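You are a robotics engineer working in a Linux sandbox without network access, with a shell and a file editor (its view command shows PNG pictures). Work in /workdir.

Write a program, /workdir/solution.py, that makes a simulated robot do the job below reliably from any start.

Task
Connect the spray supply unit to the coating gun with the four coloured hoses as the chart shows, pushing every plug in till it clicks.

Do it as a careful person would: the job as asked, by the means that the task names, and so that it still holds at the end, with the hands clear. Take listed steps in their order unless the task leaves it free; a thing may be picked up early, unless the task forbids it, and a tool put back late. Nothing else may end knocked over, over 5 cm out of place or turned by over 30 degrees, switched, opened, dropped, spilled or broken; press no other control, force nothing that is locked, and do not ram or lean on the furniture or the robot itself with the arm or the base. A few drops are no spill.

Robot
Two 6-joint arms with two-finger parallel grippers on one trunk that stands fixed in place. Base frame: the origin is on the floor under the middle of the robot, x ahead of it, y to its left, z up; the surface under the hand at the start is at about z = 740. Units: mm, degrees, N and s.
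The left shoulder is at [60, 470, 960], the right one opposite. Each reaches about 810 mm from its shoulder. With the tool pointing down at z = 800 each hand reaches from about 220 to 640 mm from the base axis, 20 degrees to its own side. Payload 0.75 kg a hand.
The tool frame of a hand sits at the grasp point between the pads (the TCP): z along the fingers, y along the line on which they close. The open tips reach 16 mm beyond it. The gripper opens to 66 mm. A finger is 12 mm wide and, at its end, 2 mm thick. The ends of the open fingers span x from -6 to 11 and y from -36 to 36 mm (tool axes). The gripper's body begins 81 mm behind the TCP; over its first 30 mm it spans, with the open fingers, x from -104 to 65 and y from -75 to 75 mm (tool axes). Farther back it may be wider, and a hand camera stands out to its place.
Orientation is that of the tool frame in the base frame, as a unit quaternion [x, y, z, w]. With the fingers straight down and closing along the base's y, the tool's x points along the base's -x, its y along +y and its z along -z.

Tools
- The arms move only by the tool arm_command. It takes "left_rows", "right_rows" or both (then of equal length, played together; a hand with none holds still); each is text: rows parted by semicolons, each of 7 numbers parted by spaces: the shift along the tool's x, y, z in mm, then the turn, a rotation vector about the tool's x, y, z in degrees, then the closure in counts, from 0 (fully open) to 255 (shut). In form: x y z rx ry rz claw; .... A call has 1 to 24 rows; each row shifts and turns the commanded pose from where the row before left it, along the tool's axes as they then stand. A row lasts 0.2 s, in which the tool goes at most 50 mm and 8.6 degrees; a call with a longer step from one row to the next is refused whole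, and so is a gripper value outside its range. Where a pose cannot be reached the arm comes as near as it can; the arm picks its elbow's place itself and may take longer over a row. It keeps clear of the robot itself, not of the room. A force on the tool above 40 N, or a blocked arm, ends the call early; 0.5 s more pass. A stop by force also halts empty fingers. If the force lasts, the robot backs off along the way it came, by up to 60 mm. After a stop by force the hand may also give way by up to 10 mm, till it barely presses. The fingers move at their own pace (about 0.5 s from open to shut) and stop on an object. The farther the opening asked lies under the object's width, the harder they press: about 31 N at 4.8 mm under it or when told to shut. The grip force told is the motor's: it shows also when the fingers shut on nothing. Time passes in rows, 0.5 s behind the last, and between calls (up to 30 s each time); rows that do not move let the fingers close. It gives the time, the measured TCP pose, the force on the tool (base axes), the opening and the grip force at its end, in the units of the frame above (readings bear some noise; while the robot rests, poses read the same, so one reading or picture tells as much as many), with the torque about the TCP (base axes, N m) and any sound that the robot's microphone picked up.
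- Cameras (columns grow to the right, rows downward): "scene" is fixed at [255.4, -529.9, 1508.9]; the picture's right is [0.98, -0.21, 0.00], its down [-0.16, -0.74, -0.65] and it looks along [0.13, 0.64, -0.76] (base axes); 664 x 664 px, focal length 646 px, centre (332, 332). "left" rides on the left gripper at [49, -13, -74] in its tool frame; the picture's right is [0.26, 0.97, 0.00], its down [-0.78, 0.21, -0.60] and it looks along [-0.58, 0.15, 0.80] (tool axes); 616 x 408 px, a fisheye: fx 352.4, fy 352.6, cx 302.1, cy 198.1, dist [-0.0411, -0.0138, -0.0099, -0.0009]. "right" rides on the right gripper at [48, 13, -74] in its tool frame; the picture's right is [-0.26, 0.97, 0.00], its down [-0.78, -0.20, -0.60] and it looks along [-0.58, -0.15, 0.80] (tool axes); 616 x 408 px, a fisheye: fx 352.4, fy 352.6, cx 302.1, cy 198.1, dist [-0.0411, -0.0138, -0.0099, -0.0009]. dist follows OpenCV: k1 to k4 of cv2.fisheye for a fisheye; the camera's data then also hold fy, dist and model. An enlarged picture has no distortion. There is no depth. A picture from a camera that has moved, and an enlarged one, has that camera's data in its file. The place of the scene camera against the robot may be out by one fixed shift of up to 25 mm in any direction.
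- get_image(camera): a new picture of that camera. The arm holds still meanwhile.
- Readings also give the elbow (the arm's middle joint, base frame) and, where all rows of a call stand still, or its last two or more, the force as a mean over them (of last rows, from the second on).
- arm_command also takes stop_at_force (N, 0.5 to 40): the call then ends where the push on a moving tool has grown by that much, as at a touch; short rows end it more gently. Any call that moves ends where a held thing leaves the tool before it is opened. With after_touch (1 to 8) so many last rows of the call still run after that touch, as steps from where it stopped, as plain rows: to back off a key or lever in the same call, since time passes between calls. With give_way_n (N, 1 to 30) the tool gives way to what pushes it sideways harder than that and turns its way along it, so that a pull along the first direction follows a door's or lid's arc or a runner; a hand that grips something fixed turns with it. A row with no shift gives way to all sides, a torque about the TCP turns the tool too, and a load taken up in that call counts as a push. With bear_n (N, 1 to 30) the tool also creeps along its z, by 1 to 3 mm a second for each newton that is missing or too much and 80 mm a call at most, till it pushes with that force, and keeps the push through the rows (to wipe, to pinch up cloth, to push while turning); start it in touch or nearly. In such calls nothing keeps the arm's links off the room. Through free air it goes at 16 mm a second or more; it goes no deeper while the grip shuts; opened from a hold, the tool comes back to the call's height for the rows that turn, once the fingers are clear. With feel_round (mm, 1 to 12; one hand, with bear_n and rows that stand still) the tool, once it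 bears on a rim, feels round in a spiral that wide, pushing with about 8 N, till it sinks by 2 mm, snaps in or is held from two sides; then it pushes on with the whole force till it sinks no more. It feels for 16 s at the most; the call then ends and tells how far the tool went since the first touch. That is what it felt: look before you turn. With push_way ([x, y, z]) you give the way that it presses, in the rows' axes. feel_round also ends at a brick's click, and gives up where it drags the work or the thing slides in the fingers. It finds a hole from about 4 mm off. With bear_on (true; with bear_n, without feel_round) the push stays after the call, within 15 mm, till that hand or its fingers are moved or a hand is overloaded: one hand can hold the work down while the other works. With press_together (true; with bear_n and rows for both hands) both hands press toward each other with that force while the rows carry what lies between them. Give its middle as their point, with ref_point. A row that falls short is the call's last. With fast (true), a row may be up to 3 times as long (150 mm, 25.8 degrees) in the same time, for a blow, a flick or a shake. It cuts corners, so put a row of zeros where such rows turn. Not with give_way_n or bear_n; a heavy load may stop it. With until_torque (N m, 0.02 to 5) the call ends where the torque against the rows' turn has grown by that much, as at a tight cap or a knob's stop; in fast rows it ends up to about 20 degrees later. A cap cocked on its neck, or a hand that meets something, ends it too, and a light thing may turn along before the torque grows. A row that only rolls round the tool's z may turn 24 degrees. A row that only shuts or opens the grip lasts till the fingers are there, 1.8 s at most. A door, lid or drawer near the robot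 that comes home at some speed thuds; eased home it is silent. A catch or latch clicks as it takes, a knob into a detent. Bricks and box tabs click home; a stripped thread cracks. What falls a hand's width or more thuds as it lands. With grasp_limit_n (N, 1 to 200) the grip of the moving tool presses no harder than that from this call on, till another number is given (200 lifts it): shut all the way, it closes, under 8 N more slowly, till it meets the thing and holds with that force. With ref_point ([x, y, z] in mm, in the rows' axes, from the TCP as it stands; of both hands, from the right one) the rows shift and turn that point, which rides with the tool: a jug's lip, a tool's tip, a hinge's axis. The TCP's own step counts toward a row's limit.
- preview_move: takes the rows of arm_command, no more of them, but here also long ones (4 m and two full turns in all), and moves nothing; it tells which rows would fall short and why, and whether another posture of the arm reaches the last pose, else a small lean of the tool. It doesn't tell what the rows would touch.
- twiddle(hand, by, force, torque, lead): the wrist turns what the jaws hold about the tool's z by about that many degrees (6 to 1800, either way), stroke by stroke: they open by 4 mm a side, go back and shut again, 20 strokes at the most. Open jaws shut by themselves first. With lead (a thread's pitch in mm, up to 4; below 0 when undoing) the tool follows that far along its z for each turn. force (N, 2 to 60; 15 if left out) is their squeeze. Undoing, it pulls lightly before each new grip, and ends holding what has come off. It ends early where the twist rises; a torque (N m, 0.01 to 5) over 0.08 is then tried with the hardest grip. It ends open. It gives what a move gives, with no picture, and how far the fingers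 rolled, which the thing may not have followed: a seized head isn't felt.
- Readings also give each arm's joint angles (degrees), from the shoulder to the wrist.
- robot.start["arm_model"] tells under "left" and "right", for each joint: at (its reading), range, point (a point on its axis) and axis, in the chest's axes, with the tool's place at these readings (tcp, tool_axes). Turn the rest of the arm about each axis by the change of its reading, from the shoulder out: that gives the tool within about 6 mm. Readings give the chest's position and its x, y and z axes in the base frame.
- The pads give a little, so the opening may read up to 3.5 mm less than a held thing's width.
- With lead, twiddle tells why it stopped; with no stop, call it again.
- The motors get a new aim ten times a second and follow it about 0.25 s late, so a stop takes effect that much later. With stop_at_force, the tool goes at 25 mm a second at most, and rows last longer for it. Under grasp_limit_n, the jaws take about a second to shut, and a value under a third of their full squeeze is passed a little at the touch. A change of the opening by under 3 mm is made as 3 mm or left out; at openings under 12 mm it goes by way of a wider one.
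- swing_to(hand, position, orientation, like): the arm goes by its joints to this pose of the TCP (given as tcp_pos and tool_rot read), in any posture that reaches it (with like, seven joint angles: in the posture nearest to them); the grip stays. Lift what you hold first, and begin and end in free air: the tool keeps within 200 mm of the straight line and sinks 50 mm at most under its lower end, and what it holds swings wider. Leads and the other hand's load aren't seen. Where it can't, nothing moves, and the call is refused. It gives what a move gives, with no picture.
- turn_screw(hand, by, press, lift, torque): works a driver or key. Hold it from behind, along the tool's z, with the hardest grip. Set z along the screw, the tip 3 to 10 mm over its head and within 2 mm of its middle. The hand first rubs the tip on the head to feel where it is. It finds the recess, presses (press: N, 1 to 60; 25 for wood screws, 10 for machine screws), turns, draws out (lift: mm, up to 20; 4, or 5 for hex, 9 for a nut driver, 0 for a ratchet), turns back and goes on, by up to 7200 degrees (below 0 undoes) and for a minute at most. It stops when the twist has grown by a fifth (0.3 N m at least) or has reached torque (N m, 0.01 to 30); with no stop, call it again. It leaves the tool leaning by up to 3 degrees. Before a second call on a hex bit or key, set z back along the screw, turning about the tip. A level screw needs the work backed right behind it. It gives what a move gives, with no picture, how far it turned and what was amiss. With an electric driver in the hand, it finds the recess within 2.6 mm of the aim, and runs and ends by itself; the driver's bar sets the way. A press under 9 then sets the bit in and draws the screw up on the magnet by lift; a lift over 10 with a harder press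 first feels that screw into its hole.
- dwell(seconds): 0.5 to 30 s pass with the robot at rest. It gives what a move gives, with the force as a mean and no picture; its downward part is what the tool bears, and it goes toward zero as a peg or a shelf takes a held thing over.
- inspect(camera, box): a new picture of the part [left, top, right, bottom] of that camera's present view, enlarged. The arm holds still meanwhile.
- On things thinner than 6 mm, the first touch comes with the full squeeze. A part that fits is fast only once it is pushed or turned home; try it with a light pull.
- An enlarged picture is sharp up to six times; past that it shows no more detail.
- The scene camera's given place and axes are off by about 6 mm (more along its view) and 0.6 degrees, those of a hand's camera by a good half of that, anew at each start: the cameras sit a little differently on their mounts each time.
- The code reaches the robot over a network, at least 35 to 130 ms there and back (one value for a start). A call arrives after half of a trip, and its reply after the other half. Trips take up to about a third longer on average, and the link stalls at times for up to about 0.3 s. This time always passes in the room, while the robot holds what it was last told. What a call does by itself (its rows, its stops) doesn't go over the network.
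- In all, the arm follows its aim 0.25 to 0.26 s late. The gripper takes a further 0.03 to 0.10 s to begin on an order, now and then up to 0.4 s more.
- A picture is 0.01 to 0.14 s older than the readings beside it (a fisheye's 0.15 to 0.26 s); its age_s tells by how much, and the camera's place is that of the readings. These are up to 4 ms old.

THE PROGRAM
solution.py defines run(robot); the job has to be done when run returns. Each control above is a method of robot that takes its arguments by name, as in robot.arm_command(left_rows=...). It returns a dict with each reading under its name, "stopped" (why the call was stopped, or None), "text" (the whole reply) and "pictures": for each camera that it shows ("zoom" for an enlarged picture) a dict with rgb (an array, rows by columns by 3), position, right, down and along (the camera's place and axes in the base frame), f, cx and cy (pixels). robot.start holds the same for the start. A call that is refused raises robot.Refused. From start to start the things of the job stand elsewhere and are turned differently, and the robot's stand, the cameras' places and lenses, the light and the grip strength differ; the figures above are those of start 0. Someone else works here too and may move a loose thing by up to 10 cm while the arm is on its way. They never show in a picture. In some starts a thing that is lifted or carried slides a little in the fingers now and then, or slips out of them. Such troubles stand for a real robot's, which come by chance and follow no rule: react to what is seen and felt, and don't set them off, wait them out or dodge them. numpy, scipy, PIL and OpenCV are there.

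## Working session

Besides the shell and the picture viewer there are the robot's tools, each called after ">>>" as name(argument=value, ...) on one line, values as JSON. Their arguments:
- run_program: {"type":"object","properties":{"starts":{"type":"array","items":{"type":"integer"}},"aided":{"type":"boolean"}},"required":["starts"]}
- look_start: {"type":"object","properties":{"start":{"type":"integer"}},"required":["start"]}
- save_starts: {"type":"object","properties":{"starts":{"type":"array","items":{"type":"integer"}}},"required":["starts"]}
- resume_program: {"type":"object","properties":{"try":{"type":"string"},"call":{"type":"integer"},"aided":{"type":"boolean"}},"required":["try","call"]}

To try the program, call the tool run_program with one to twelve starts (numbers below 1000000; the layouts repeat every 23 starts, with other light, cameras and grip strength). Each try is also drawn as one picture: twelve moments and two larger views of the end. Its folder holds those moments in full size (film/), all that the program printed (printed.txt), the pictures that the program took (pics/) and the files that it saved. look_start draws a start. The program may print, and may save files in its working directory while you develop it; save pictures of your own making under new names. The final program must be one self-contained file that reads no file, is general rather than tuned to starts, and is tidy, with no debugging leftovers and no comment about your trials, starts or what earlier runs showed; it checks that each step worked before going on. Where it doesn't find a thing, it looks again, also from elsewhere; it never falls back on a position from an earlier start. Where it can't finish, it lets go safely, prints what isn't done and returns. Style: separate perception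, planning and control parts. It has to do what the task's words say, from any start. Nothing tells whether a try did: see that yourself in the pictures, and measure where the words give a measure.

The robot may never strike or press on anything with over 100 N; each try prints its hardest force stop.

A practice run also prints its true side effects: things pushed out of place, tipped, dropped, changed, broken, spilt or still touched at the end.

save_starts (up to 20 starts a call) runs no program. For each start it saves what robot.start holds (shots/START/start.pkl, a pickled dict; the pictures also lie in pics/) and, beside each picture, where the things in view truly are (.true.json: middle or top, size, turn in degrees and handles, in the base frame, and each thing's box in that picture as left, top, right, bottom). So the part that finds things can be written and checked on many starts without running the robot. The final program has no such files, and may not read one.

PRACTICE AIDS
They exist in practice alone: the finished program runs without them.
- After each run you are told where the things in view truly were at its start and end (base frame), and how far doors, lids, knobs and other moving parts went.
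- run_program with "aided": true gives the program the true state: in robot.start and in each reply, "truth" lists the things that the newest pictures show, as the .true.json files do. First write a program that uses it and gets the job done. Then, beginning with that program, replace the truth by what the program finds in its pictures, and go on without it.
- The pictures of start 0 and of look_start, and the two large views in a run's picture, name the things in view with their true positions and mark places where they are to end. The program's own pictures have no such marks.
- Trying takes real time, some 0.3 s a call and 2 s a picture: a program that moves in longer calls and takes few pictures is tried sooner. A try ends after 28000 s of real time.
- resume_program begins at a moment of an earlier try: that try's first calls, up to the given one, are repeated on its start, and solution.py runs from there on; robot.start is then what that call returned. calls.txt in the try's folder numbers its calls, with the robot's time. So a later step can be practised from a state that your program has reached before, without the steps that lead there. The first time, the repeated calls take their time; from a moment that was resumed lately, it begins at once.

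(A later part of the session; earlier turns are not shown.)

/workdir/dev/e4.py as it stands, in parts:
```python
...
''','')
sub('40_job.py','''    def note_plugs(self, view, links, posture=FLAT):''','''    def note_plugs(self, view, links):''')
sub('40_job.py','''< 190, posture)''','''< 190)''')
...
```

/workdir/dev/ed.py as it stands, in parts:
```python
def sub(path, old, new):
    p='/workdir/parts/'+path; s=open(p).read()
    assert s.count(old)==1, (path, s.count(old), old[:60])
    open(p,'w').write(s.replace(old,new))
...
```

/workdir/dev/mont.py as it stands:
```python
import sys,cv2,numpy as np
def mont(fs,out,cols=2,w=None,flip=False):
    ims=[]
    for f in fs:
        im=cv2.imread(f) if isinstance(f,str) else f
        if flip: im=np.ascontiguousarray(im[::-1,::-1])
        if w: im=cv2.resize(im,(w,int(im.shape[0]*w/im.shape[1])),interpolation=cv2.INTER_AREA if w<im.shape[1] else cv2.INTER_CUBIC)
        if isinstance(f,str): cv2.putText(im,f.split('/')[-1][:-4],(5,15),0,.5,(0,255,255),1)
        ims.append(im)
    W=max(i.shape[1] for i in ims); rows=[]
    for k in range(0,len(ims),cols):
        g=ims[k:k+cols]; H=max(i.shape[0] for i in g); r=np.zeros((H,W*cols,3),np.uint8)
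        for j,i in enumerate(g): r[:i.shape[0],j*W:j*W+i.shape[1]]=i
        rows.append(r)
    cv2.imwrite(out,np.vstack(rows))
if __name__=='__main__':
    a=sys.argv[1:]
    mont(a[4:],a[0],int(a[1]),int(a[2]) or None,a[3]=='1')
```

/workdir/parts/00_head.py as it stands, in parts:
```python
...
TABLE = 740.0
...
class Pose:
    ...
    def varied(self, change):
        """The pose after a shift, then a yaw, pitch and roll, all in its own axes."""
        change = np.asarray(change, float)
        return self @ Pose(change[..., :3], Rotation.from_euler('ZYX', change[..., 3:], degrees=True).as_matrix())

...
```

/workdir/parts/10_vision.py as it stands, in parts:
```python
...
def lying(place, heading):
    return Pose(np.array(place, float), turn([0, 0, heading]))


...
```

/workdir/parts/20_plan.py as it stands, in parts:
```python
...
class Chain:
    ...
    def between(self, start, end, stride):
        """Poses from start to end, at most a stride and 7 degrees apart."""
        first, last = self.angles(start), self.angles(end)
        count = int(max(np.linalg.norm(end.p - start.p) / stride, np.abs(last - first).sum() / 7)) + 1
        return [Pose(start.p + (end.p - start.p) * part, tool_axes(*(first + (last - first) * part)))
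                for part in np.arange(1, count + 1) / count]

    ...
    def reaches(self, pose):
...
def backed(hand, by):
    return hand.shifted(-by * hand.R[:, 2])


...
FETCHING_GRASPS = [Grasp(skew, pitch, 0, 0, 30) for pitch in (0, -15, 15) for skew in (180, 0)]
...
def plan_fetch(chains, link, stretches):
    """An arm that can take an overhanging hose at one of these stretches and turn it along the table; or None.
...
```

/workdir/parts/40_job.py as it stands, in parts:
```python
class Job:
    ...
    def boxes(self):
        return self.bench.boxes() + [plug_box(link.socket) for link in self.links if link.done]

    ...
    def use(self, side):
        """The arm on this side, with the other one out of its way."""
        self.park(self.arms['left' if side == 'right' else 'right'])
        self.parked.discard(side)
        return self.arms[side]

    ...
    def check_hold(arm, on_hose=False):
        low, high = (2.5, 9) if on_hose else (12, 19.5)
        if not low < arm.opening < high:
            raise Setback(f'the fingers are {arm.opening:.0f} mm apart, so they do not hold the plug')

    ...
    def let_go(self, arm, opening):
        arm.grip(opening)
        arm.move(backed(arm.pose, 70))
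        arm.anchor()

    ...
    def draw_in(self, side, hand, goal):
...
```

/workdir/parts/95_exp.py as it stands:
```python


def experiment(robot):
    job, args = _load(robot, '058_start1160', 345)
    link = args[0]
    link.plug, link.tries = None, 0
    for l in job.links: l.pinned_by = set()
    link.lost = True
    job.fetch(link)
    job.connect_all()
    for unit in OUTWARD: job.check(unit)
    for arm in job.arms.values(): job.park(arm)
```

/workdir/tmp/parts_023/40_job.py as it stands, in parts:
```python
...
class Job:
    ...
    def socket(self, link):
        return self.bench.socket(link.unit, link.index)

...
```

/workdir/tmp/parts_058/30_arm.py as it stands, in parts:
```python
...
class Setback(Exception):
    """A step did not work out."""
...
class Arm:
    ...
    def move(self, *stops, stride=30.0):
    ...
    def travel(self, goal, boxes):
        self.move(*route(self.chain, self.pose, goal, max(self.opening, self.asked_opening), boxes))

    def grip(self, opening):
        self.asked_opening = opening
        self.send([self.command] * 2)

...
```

View /workdir/tmp/m.png

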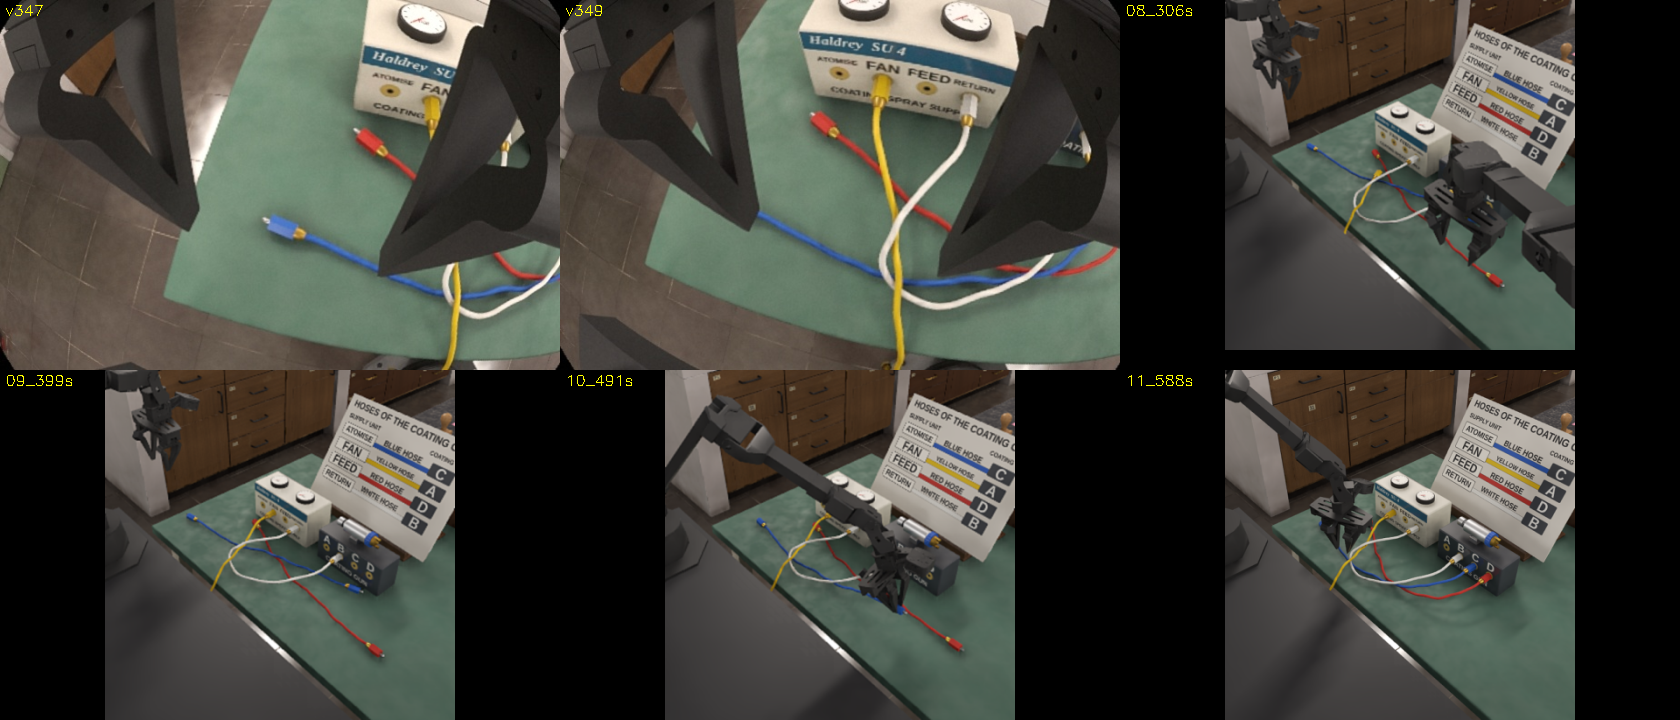

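```bash
cd /workdir/dev && python - <<'E'
from ed import *
sub('40_job.py', "(2.5, 9) if on_hose", "(1.3, 9) if on_hose")
E
cd .. && dev/mk.sh
```

```text
2178 solution.py
```

>>> resume_program(try="058_start1160", call=345)

```text
start 1160: the program ran to its end; ended at 610 s after 24 calls; force stops 1, the hardest at 40 N; side effects: none; picture: runs/060_start1160/film.png
truly, at the start (base frame, mm): blue spray hose middle [413.0, 298.0, 745.0]; blue hose plug middle [355.0, 548.0, 747.0], turned 10.0 degrees; blue hose plug middle [484.0, 51.0, 747.0], turned -162.0 degrees; yellow spray hose middle [304.0, 84.0, 744.0]; yellow hose plug middle [288.0, 340.0, 747.0], turned 4.0 degrees; yellow hose plug middle [321.0, -172.0, 747.0], turned -175.0 degrees; red spray hose middle [404.0, 154.0, 744.0]; red hose plug middle [470.0, 402.0, 747.0], turned -15.0 degrees; red hose plug middle [377.0, -100.0, 747.0], turned -175.0 degrees; white spray hose middle [319.0, 267.0, 744.0]; white hose plug middle [289.0, 522.0, 747.0], turned 7.0 degrees; white hose plug middle [341.0, 11.0, 747.0], turned -178.0 degrees; basket frame middle [492.0, -520.0, 788.0], turned -90.0 degrees; basket top plate middle [402.0, -350.0, 752.0], turned -90.0 degrees; glass basket tube middle [422.0, -673.0, 787.0], turned -90.0 degrees; brass basket nut middle [512.0, -380.0, 746.0], turned 90.0 degrees
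truly, at the end (base frame, mm): blue spray hose middle [355.0, 242.0, 756.0]; blue hose plug middle [352.0, 484.0, 749.0], turned -10.0 degrees; blue hose plug middle [493.0, 77.0, 790.0], turned -91.0 degrees; yellow spray hose middle [294.0, 269.0, 719.0]; yellow hose plug middle [493.0, 367.0, 790.0], turned 94.0 degrees; yellow hose plug middle [195.0, 211.0, 527.0], turned -30.0 degrees; red spray hose middle [392.0, 199.0, 757.0]; red hose plug middle [493.0, 31.0, 790.0], turned -90.0 degrees; white spray hose middle [369.0, 223.0, 774.0]; white hose plug middle [493.0, 277.0, 790.0], turned -93.0 degrees; white hose plug middle [494.0, 123.0, 790.0], turned -90.0 degrees; basket frame middle [492.0, -520.0, 788.0], turned -90.0 degrees; basket top plate middle [402.0, -350.0, 752.0], turned -90.0 degrees; tube draining board middle [452.0, -725.0, 751.0], turned -90.0 degrees; brass basket nut middle [512.0, -325.0, 746.0], turned 90.0 degrees; brass basket nut middle [512.0, -270.0, 746.0], turned 90.0 degrees
Traceback (most recent call last):
  File "solution.py", line 2161, in run
    if 'experiment' in _G: experiment(robot)
                           ~~~~~~~~~~^^^^^^^
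  File "solution.py", line 2175, in experiment
    job.fetch(link)
    ~~~~~~~~~^^^^^^
  File "solution.py", line 1759, in fetch
    self.draw_in(*plan)
    ~~~~~~~~~~~~^^^^^^^
  File "solution.py", line 1766, in draw_in
    arm.reach(hand, 2.2)
    ~~~~~~~~~^^^^^^^^^^^
  File "solution.py", line 1438, in reach
    self.move(pose, stride=10.0)
    ~~~~~~~~~^^^^^^^^^^^^^^^^^^^
  File "solution.py", line 2038, in g
    r = f(*a, **k)
  File "solution.py", line 1423, in move
    raise Setback(f'the {self.side} arm was stopped: {self.stopped}')
<run_path>.Setback: the left arm was stopped: stopped in row 2 (left hand): the force on the tool passed its limit at 40 N (the readings are from after the stop); the commanded pose is now the measured one

real 78 s from 06:50:45, sim 610 s, 369 calls {'arm_command': array([19. , 69.5]), 'get_image': array([3. , 5.4]), 'swing_to': array([2. , 2.5])}
```

```bash
cd /workdir && cat runs/060_start1160/log.txt | cut -c1-200; cd runs/060_start1160; python ../../dev/mont.py ../../tmp/m.png 2 700 0 $(ls v*.jpg | tail -1) $(ls film/* | tail -1)
```

```text
574.2 #346   l move [324.8 464.7 959.8] [  0. -18.   0.] err [ 0.1  0.9 -0.4] [ 0.2  0.3 -0.1] F [14.2 -0.6 -1.9] open 65.9
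576.2 #348   l move [324.8 349.7 959.8] [  0. -18.   0.] err [ 0.  -0.2 -1.3] [-0.1  0.4  0.1] F [-10.7   4.6  -1.1] open 65.9
578.9 #350   l move [295.2 310.8 791.5] [18.4 -0.   0. ] err [-0.4 -0.5  0.7] [-0.   0.2  0.1] F [ 3.  -0.2  7. ] open 29.9
580.6 #351   l move [295.2 310.8 755.5] [18.4 -0.   0. ] err [1.5 1.4 1.5] [ 0.2 -0.1  0.1] F [ 2.3 -0.5 16.4] open 29.9
581.6 #352   l move [295.2 310.8 755.5] [18.4 -0.   0. ] err [1.5 1.4 1.5] [ 0.2 -0.2  0.1] F [ 7.2  3.  17.2] open 29.9
582.8 #353   l move [295.2 310.8 755.5] [18.4 -0.   0. ] err [1.7 0.7 1.4] [ 0.1 -0.2 -0.8] F [ 1.6  8.4 22.2] open 31.0
583.8 #354   l move [295.2 310.8 755.5] [18.4 -0.   0. ] err [1.7 0.6 1.4] [-0.  -0.2 -1.1] F [ 7.6  4.8 21.4] open 31.0
585.3 #355   l grip 0 2.5
589.3 #356   l move [399.5 217.9 792. ] [90. -0.  0.] err [-3.2 -2.8 -5.1] [-0.   0.5 -0.6] F [ 2.8 -1.7  4.9] open 2.2
591.2 #357   l grip 30 30.2
592.6 #358   l move [396.7 215.  856.7] [89.4 -0.1  0.5] err [-1.3  4.8 -7.6] [0.5 0.7 0.6] F [ -1.3   0.5 -10.5] open 30.2
597.7 #360   l move [324.8 234.7 959.8] [  0. -18.   0.] err [-1.6  0.   0.9] [-0.4 -0.5 -0.4] F [-11.4   7.2  -3.5] open 65.9
601.0 #362   l move [294.4 273.6 791.5] [40.5 -0.   0. ] err [ 0.8 -0.6  3. ] [-0.2 -0.4 -0.1] F [ 2.  -0.2  6.9] open 29.9
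602.6 #363   l move [294.4 273.6 755.5] [40.5 -0.   0. ] err [ 0.7 -0.4  5.8] [-0.6 -0.7  0.1] F [-4.6  3.  26.6] open 28.8
603.6 #364   l move [294.4 273.6 755.5] [40.5 -0.   0. ] err [ 0.9 -0.7  5.8] [-0.2 -0.1  0.1] F [-14.8  13.3  28.5] open 28.4
604.6 #365   l move [294.4 273.6 755.5] [40.5 -0.   0. ] err [ 1.2 -0.6  5.1] [-0.4 -0.3 -0.5] F [-2.5  4.8 37.7] open 28.1
605.7 #366     [] stopped in row 2 (left hand): the force on the tool passed its limit at 40 N (the readings are from after the stop); the commanded pose is now the measured one
607.3 #367   l grip 30 29.5
608.7 #368   l move [295.6 273.1 831.6] [39.9 -0.  -0.7] err [ 3.2 -2.5  2.7] [-0.4 -0.7  0.2] F [  0.2   0.1 -10.5] open 29.9
```

View /workdir/tmp/m.png

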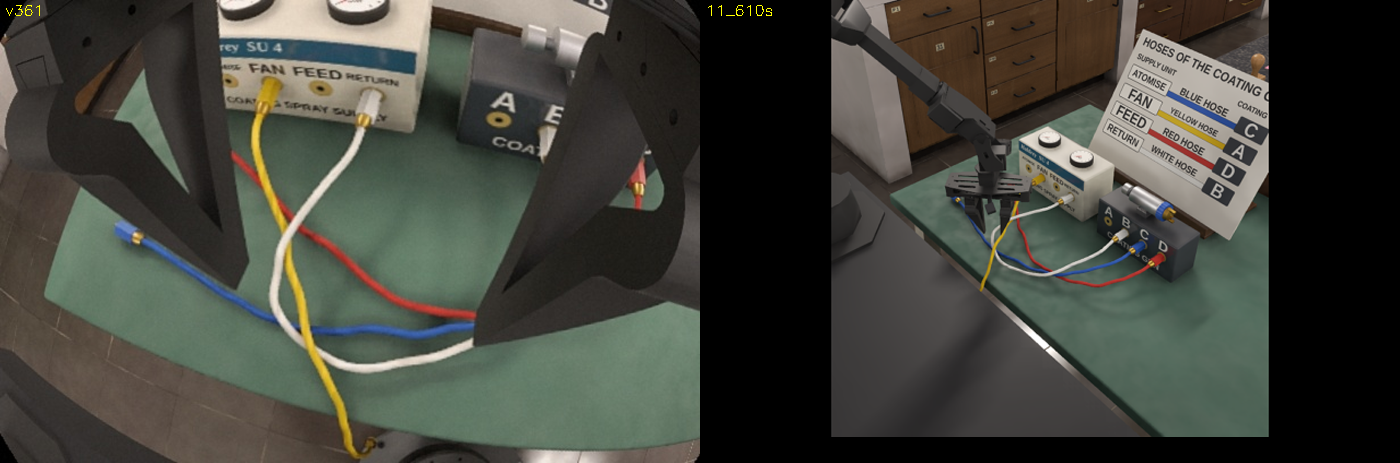

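```bash
cd /workdir/dev && python - <<'E'
from ed import *
between('20_plan.py', 'def plan_fetch(', None, '''def plan_fetch(chains, link, stretches):
    """How to take an overhanging hose at one of these stretches, lift its plug over the edge and lay it down; or None.

    Returns the side, and the hand's poses.
    """
    for stretch, grasp in itertools.product(stretches, FETCHING_GRASPS):
        length, hands = np.linalg.norm((stretch.p - link.other.place)[:2]), [stretch @ grasp.hand]
        for slack, height, heading, dip in ((190, 190, 170, -25), (170, 190, 80, -25), (70, 45, 80, 0)):
            place = link.socket[0] - 95, link.other.place[1] + link.outward * (length - slack), TABLE + height
            hands.append(lying(place, link.outward * heading).varied([0, 0, 0, 0, dip, 0]) @ grasp.hand)
        for chain in sorted(chains, key=lambda each: each.stretch(hands[0])):
            if all(chain.reaches(hand) for hand in [*hands, backed(hands[0], 70), backed(hands[-1], 70)]):
                return chain.side, hands
    return None
''')
between('40_job.py', '    def draw_in(', '    # ----- Plugging in', '''    def draw_in(self, side, hands):
        arm, opening = self.use(side), FETCHING_GRASPS[0].opening
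        arm.asked_opening = opening
        arm.travel(backed(hands[0], 36), self.boxes())
        try:
            arm.move(backed(hands[0], 2), stride=10.0)
            arm.grip(0)
            self.check_hold(arm, on_hose=True)
            arm.move(backed(hands[0], 60), *hands[1:])
        finally:
            self.let_go(arm, opening)

''')
E
cd .. && dev/mk.sh
```

```text
2179 solution.py
```

>>> resume_program(try="058_start1160", call=345)

```text
start 1160: the program ran to its end; ended at 784 s after 140 calls; force stops 2, the hardest at 40 N; side effects: none; picture: runs/061_start1160/film.png
truly, at the start (base frame, mm): blue spray hose middle [413.0, 298.0, 745.0]; blue hose plug middle [355.0, 548.0, 747.0], turned 10.0 degrees; blue hose plug middle [484.0, 51.0, 747.0], turned -162.0 degrees; yellow spray hose middle [304.0, 84.0, 744.0]; yellow hose plug middle [288.0, 340.0, 747.0], turned 4.0 degrees; yellow hose plug middle [321.0, -172.0, 747.0], turned -175.0 degrees; red spray hose middle [404.0, 154.0, 744.0]; red hose plug middle [470.0, 402.0, 747.0], turned -15.0 degrees; red hose plug middle [377.0, -100.0, 747.0], turned -175.0 degrees; white spray hose middle [319.0, 267.0, 744.0]; white hose plug middle [289.0, 522.0, 747.0], turned 7.0 degrees; white hose plug middle [341.0, 11.0, 747.0], turned -178.0 degrees; basket frame middle [492.0, -520.0, 788.0], turned -90.0 degrees; basket top plate middle [402.0, -350.0, 752.0], turned -90.0 degrees; glass basket tube middle [422.0, -673.0, 787.0], turned -90.0 degrees; brass basket nut middle [512.0, -380.0, 746.0], turned 90.0 degrees
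truly, at the end (base frame, mm): blue spray hose middle [388.0, 248.0, 770.0]; blue hose plug middle [494.0, 414.0, 790.0], turned -89.0 degrees; blue hose plug middle [493.0, 78.0, 790.0], turned -93.0 degrees; yellow spray hose middle [369.0, 255.0, 770.0]; yellow hose plug middle [492.0, 367.0, 789.0], turned 95.0 degrees; yellow hose plug middle [494.0, 169.0, 790.0], turned 90.0 degrees; red spray hose middle [383.0, 194.0, 767.0]; red hose plug middle [494.0, 322.0, 790.0], turned -93.0 degrees; red hose plug middle [493.0, 32.0, 789.0], turned -90.0 degrees; white spray hose middle [374.0, 235.0, 770.0]; white hose plug middle [493.0, 277.0, 790.0], turned -93.0 degrees; white hose plug middle [494.0, 123.0, 790.0], turned -90.0 degrees; basket frame middle [492.0, -520.0, 788.0], turned -90.0 degrees; basket top plate middle [402.0, -350.0, 752.0], turned -90.0 degrees; brass basket nut middle [512.0, -380.0, 746.0], turned 90.0 degrees; tube draining board middle [452.0, -725.0, 751.0], turned -90.0 degrees
yellow hose to socket 2 of the supply unit: the plug is no longer home
real 467 s from 06:54:10, sim 784 s, 485 calls {'arm_command': array([ 73. , 297.4]), 'get_image': array([18. , 32.1]), 'swing_to': array([ 8. , 10.1]), 'preview_move': array([6., 9.]), 'inspect': array([35. , 74.2])}
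```

```bash
cd /workdir && grep -v " move " runs/061_start1160/log.txt | grep "CONNECT\|PRINT\|stand_out\|grip\|heard\|push\|found.*yellow" | cut -c1-190 | tail -60; grep -n "#21[3-9]" runs/058_start1160/log.txt | cut -c1-200; cd runs/061_start1160; python ../../dev/mont.py ../../tmp/m.png 2 700 0 $(ls v*.jpg | sed -n 3p) $(ls film/* | tail -1)
```

```text
582.0 #352   l grip 0 2.2
591.1 #355   l grip 30 30.2
603.9 #362   l grip 0 1.4
613.6 #365   l grip 30 30.2
624.8 #373 CONNECT yellow hose to socket 1 of the gun unit 1 
631.6 #377   found v377 yellow [289.3 -43.5 748.5] head -100 match 0.92 
631.6 #377   found v377 yellow [290.9 -11.6 780. ] head -99 match 0.77 
631.6 #377   found v377 yellow [292.2   8.2 800. ] head -99 match 0.76 
631.6 #377   found v377 yellow [293.3  27.7 820. ] head -98 match 0.74 
631.6 #377   found v377 yellow [294.3  46.6 840. ] head -98 match 0.62 
639.2 #380   found v380 yellow [292.8 -43.8 748.5] head -97 match 0.95 
639.2 #380   found v380 yellow [286.3 -25.8 780. ] head -97 match 0.80 
650.6 #387   l grip 0 15.8
659.6 #394   PUSH socket [507.2 171.7 792.2] sup 0.70 vs bench [-2.3  0.6  1.7] roll 0 grip [-2.5 -0.  11.1] [ 0.4 23.8 -0.2]
664.9 #397     ['heard: snap'] None
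664.9 #397   l push 17 off [-0.1 -0.2  0.8] [ 0.1 -0.2 -0.1] dq [-1.  2. -4. -3.  1.  0.] F [10.7 -8.5 -2.7] ['snap'] 
666.7 #398   l push 12 off [ 0.2 -0.3  1.1] [ 0.1 -0.2  0.3] dq [ 1.  0. -1. -5.  1.  7.] F [ 7.3 -5.2 -0.9] ['snap'] 
669.0 #399   l grip 26 25.9
674.7 #403 CONNECT red hose to socket 3 of the supply unit 1 
692.3 #415   l grip 0 15.8
699.7 #422   PUSH socket [505.7 324.4 791.6] sup 0.81 vs bench [-3.9 -0.   1.1] roll -2 grip [-10.2  -0.2  11.7] [-1.9 37.9  1.5]
707.2 #426     ['heard: snap'] stopped in row 4 (left hand): the force on the tool passed its limit at 40 N (the readings are from after the stop); the commanded pose is now the measured one
707.2 #426   l push 17 off [ 1.  -0.1  1.3] [ 0.  -0.1  0.6] dq [  0.   3.  -7.  20.   2. -17.] F [1.1 0.1 2.3] ['snap'] stopped in row 4 (left hand): the force on the tool passed its limit 
708.6 #427   l grip 26 25.9
714.5 #431 CONNECT blue hose to socket 1 of the supply unit 1 
730.4 #441   l grip 0 15.8
738.5 #448   PUSH socket [506.4 416.4 792.4] sup 0.81 vs bench [-3.2 -0.1  1.9] roll 0 grip [-1.7 -0.  10.5] [-0.1 21.7  0. ]
743.4 #451     ['heard: snap'] stopped in row 3 (left hand): the force on the tool passed its limit at 40 N (the readings are from after the stop); the commanded pose is now the measured one
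743.4 #451   l push 17 off [ 0.9 -0.7  0.1] [-0.1  0.1  0.5] dq [ 1.  5. -8. -4.  4.  9.] F [ 2.6 -0.1  1.9] ['snap'] stopped in row 3 (left hand): the force on the tool passed its limit at 
744.8 #452   l grip 26 25.6
749.1 #457   stand_out blue 1.8
749.1 #458   stand_out yellow 4.3
749.1 #459   stand_out red 2.1
749.1 #460   stand_out white 2.5
755.8 #463   stand_out blue 1.9
755.8 #464   stand_out yellow 4.9
755.8 #465   stand_out red 2.4
755.8 #466   stand_out white nan
762.3 #469   stand_out blue nan
762.3 #470   stand_out yellow 4.3
762.3 #471   stand_out red 2.0
762.3 #472   stand_out white 2.4
768.4 #475   stand_out blue 2.1
768.4 #476   stand_out yellow 4.3
768.4 #477   stand_out red 2.2
768.4 #478   stand_out white 2.3
768.4 #478 PRINT yellow hose to socket 2 of the supply unit: the plug is no longer home
776.1 #481   stand_out blue 1.7
776.1 #482   stand_out yellow 1.0
776.1 #483   stand_out red 2.2
776.1 #484   stand_out white 1.2
266:352.6 #213   fit_plug v213 yellow [465.8 370.1 791.9] head 0.4 tilt 2.1 moved [ 0.  0. -0.] inhand [ 1.5  0.1 10. ] pitch 19.9 sup 0.87 match 0.67 
267:352.6 #213   PUSH socket [506.  370.1 792.7] sup 0.80 vs bench [-3.6 -0.4  2.2] roll 5 grip [-2.  -0.1  9.9] [-0.7 19.9  0.3]
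268:354.6 #214   l move [477.8 369.2 802.9] [-0.5 21.9  5.1] err [-0.8 -0.7  0.3] [0.  0.  0.4] F [-12.7   2.7   2.5] open 15.1
269:356.2 #215   l move [486.3 369.2 802.9] [-0.5 21.9  5.1] err [-2.2 -0.1 -0.9] [ 0.3  0.5 -0.1] F [-14.6   3.    1.9] open 14.8
270:358.0 #216     ['heard: snap'] None
271:358.0 #216   l push 17 off [0.4 0.3 2. ] [-0.1 -0.4 -0.4] dq [-2. -0. -2. -0. -4. -5.] F [14.  -5.2 -2.3] ['snap'] 
272:359.9 #217   l grip 26 25.9
273:361.3 #218   l move [466.7 364.2 868.7] [-0.9 22.3  5. ] err [-1.7 -1.7  0.9] [ 0.  -0.4 -0.3] F [13.4 -3.9 -6.4] open 25.9
```

View /workdir/tmp/m.png

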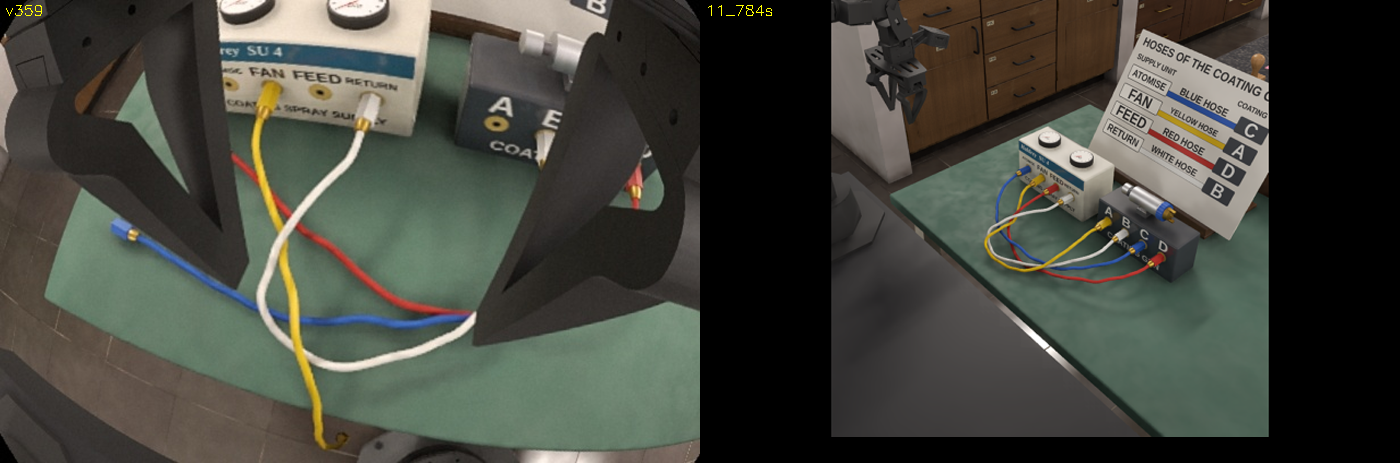

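```bash
cd /workdir/dev && python - <<'E'
from ed import *
sub('40_job.py', "(1.3, 9) if on_hose", "(2.5, 9) if on_hose")
between('40_job.py', '    def draw_in(', '    # ----- Plugging in', '''    def draw_in(self, side, hands):
        """Pinches the hose and takes it through these poses. The next picture shows whether it has come along."""
        arm, opening = self.use(side), FETCHING_GRASPS[0].opening
        arm.asked_opening = opening
        arm.travel(backed(hands[0], 36), self.boxes())
        try:
            arm.move(backed(hands[0], 2), stride=10.0)
            arm.grip(0)
            if arm.opening > 9:
                raise Setback('the fingers have caught more than the hose')
            arm.move(backed(hands[0], 60), *hands[1:])
        finally:
            self.let_go(arm, opening)

''')
E
cd .. && mv parts/95_exp.py tmp/95_exp.py.bak && dev/mk.sh && cp -r parts tmp/parts_062
```

```text
2169 solution.py
```

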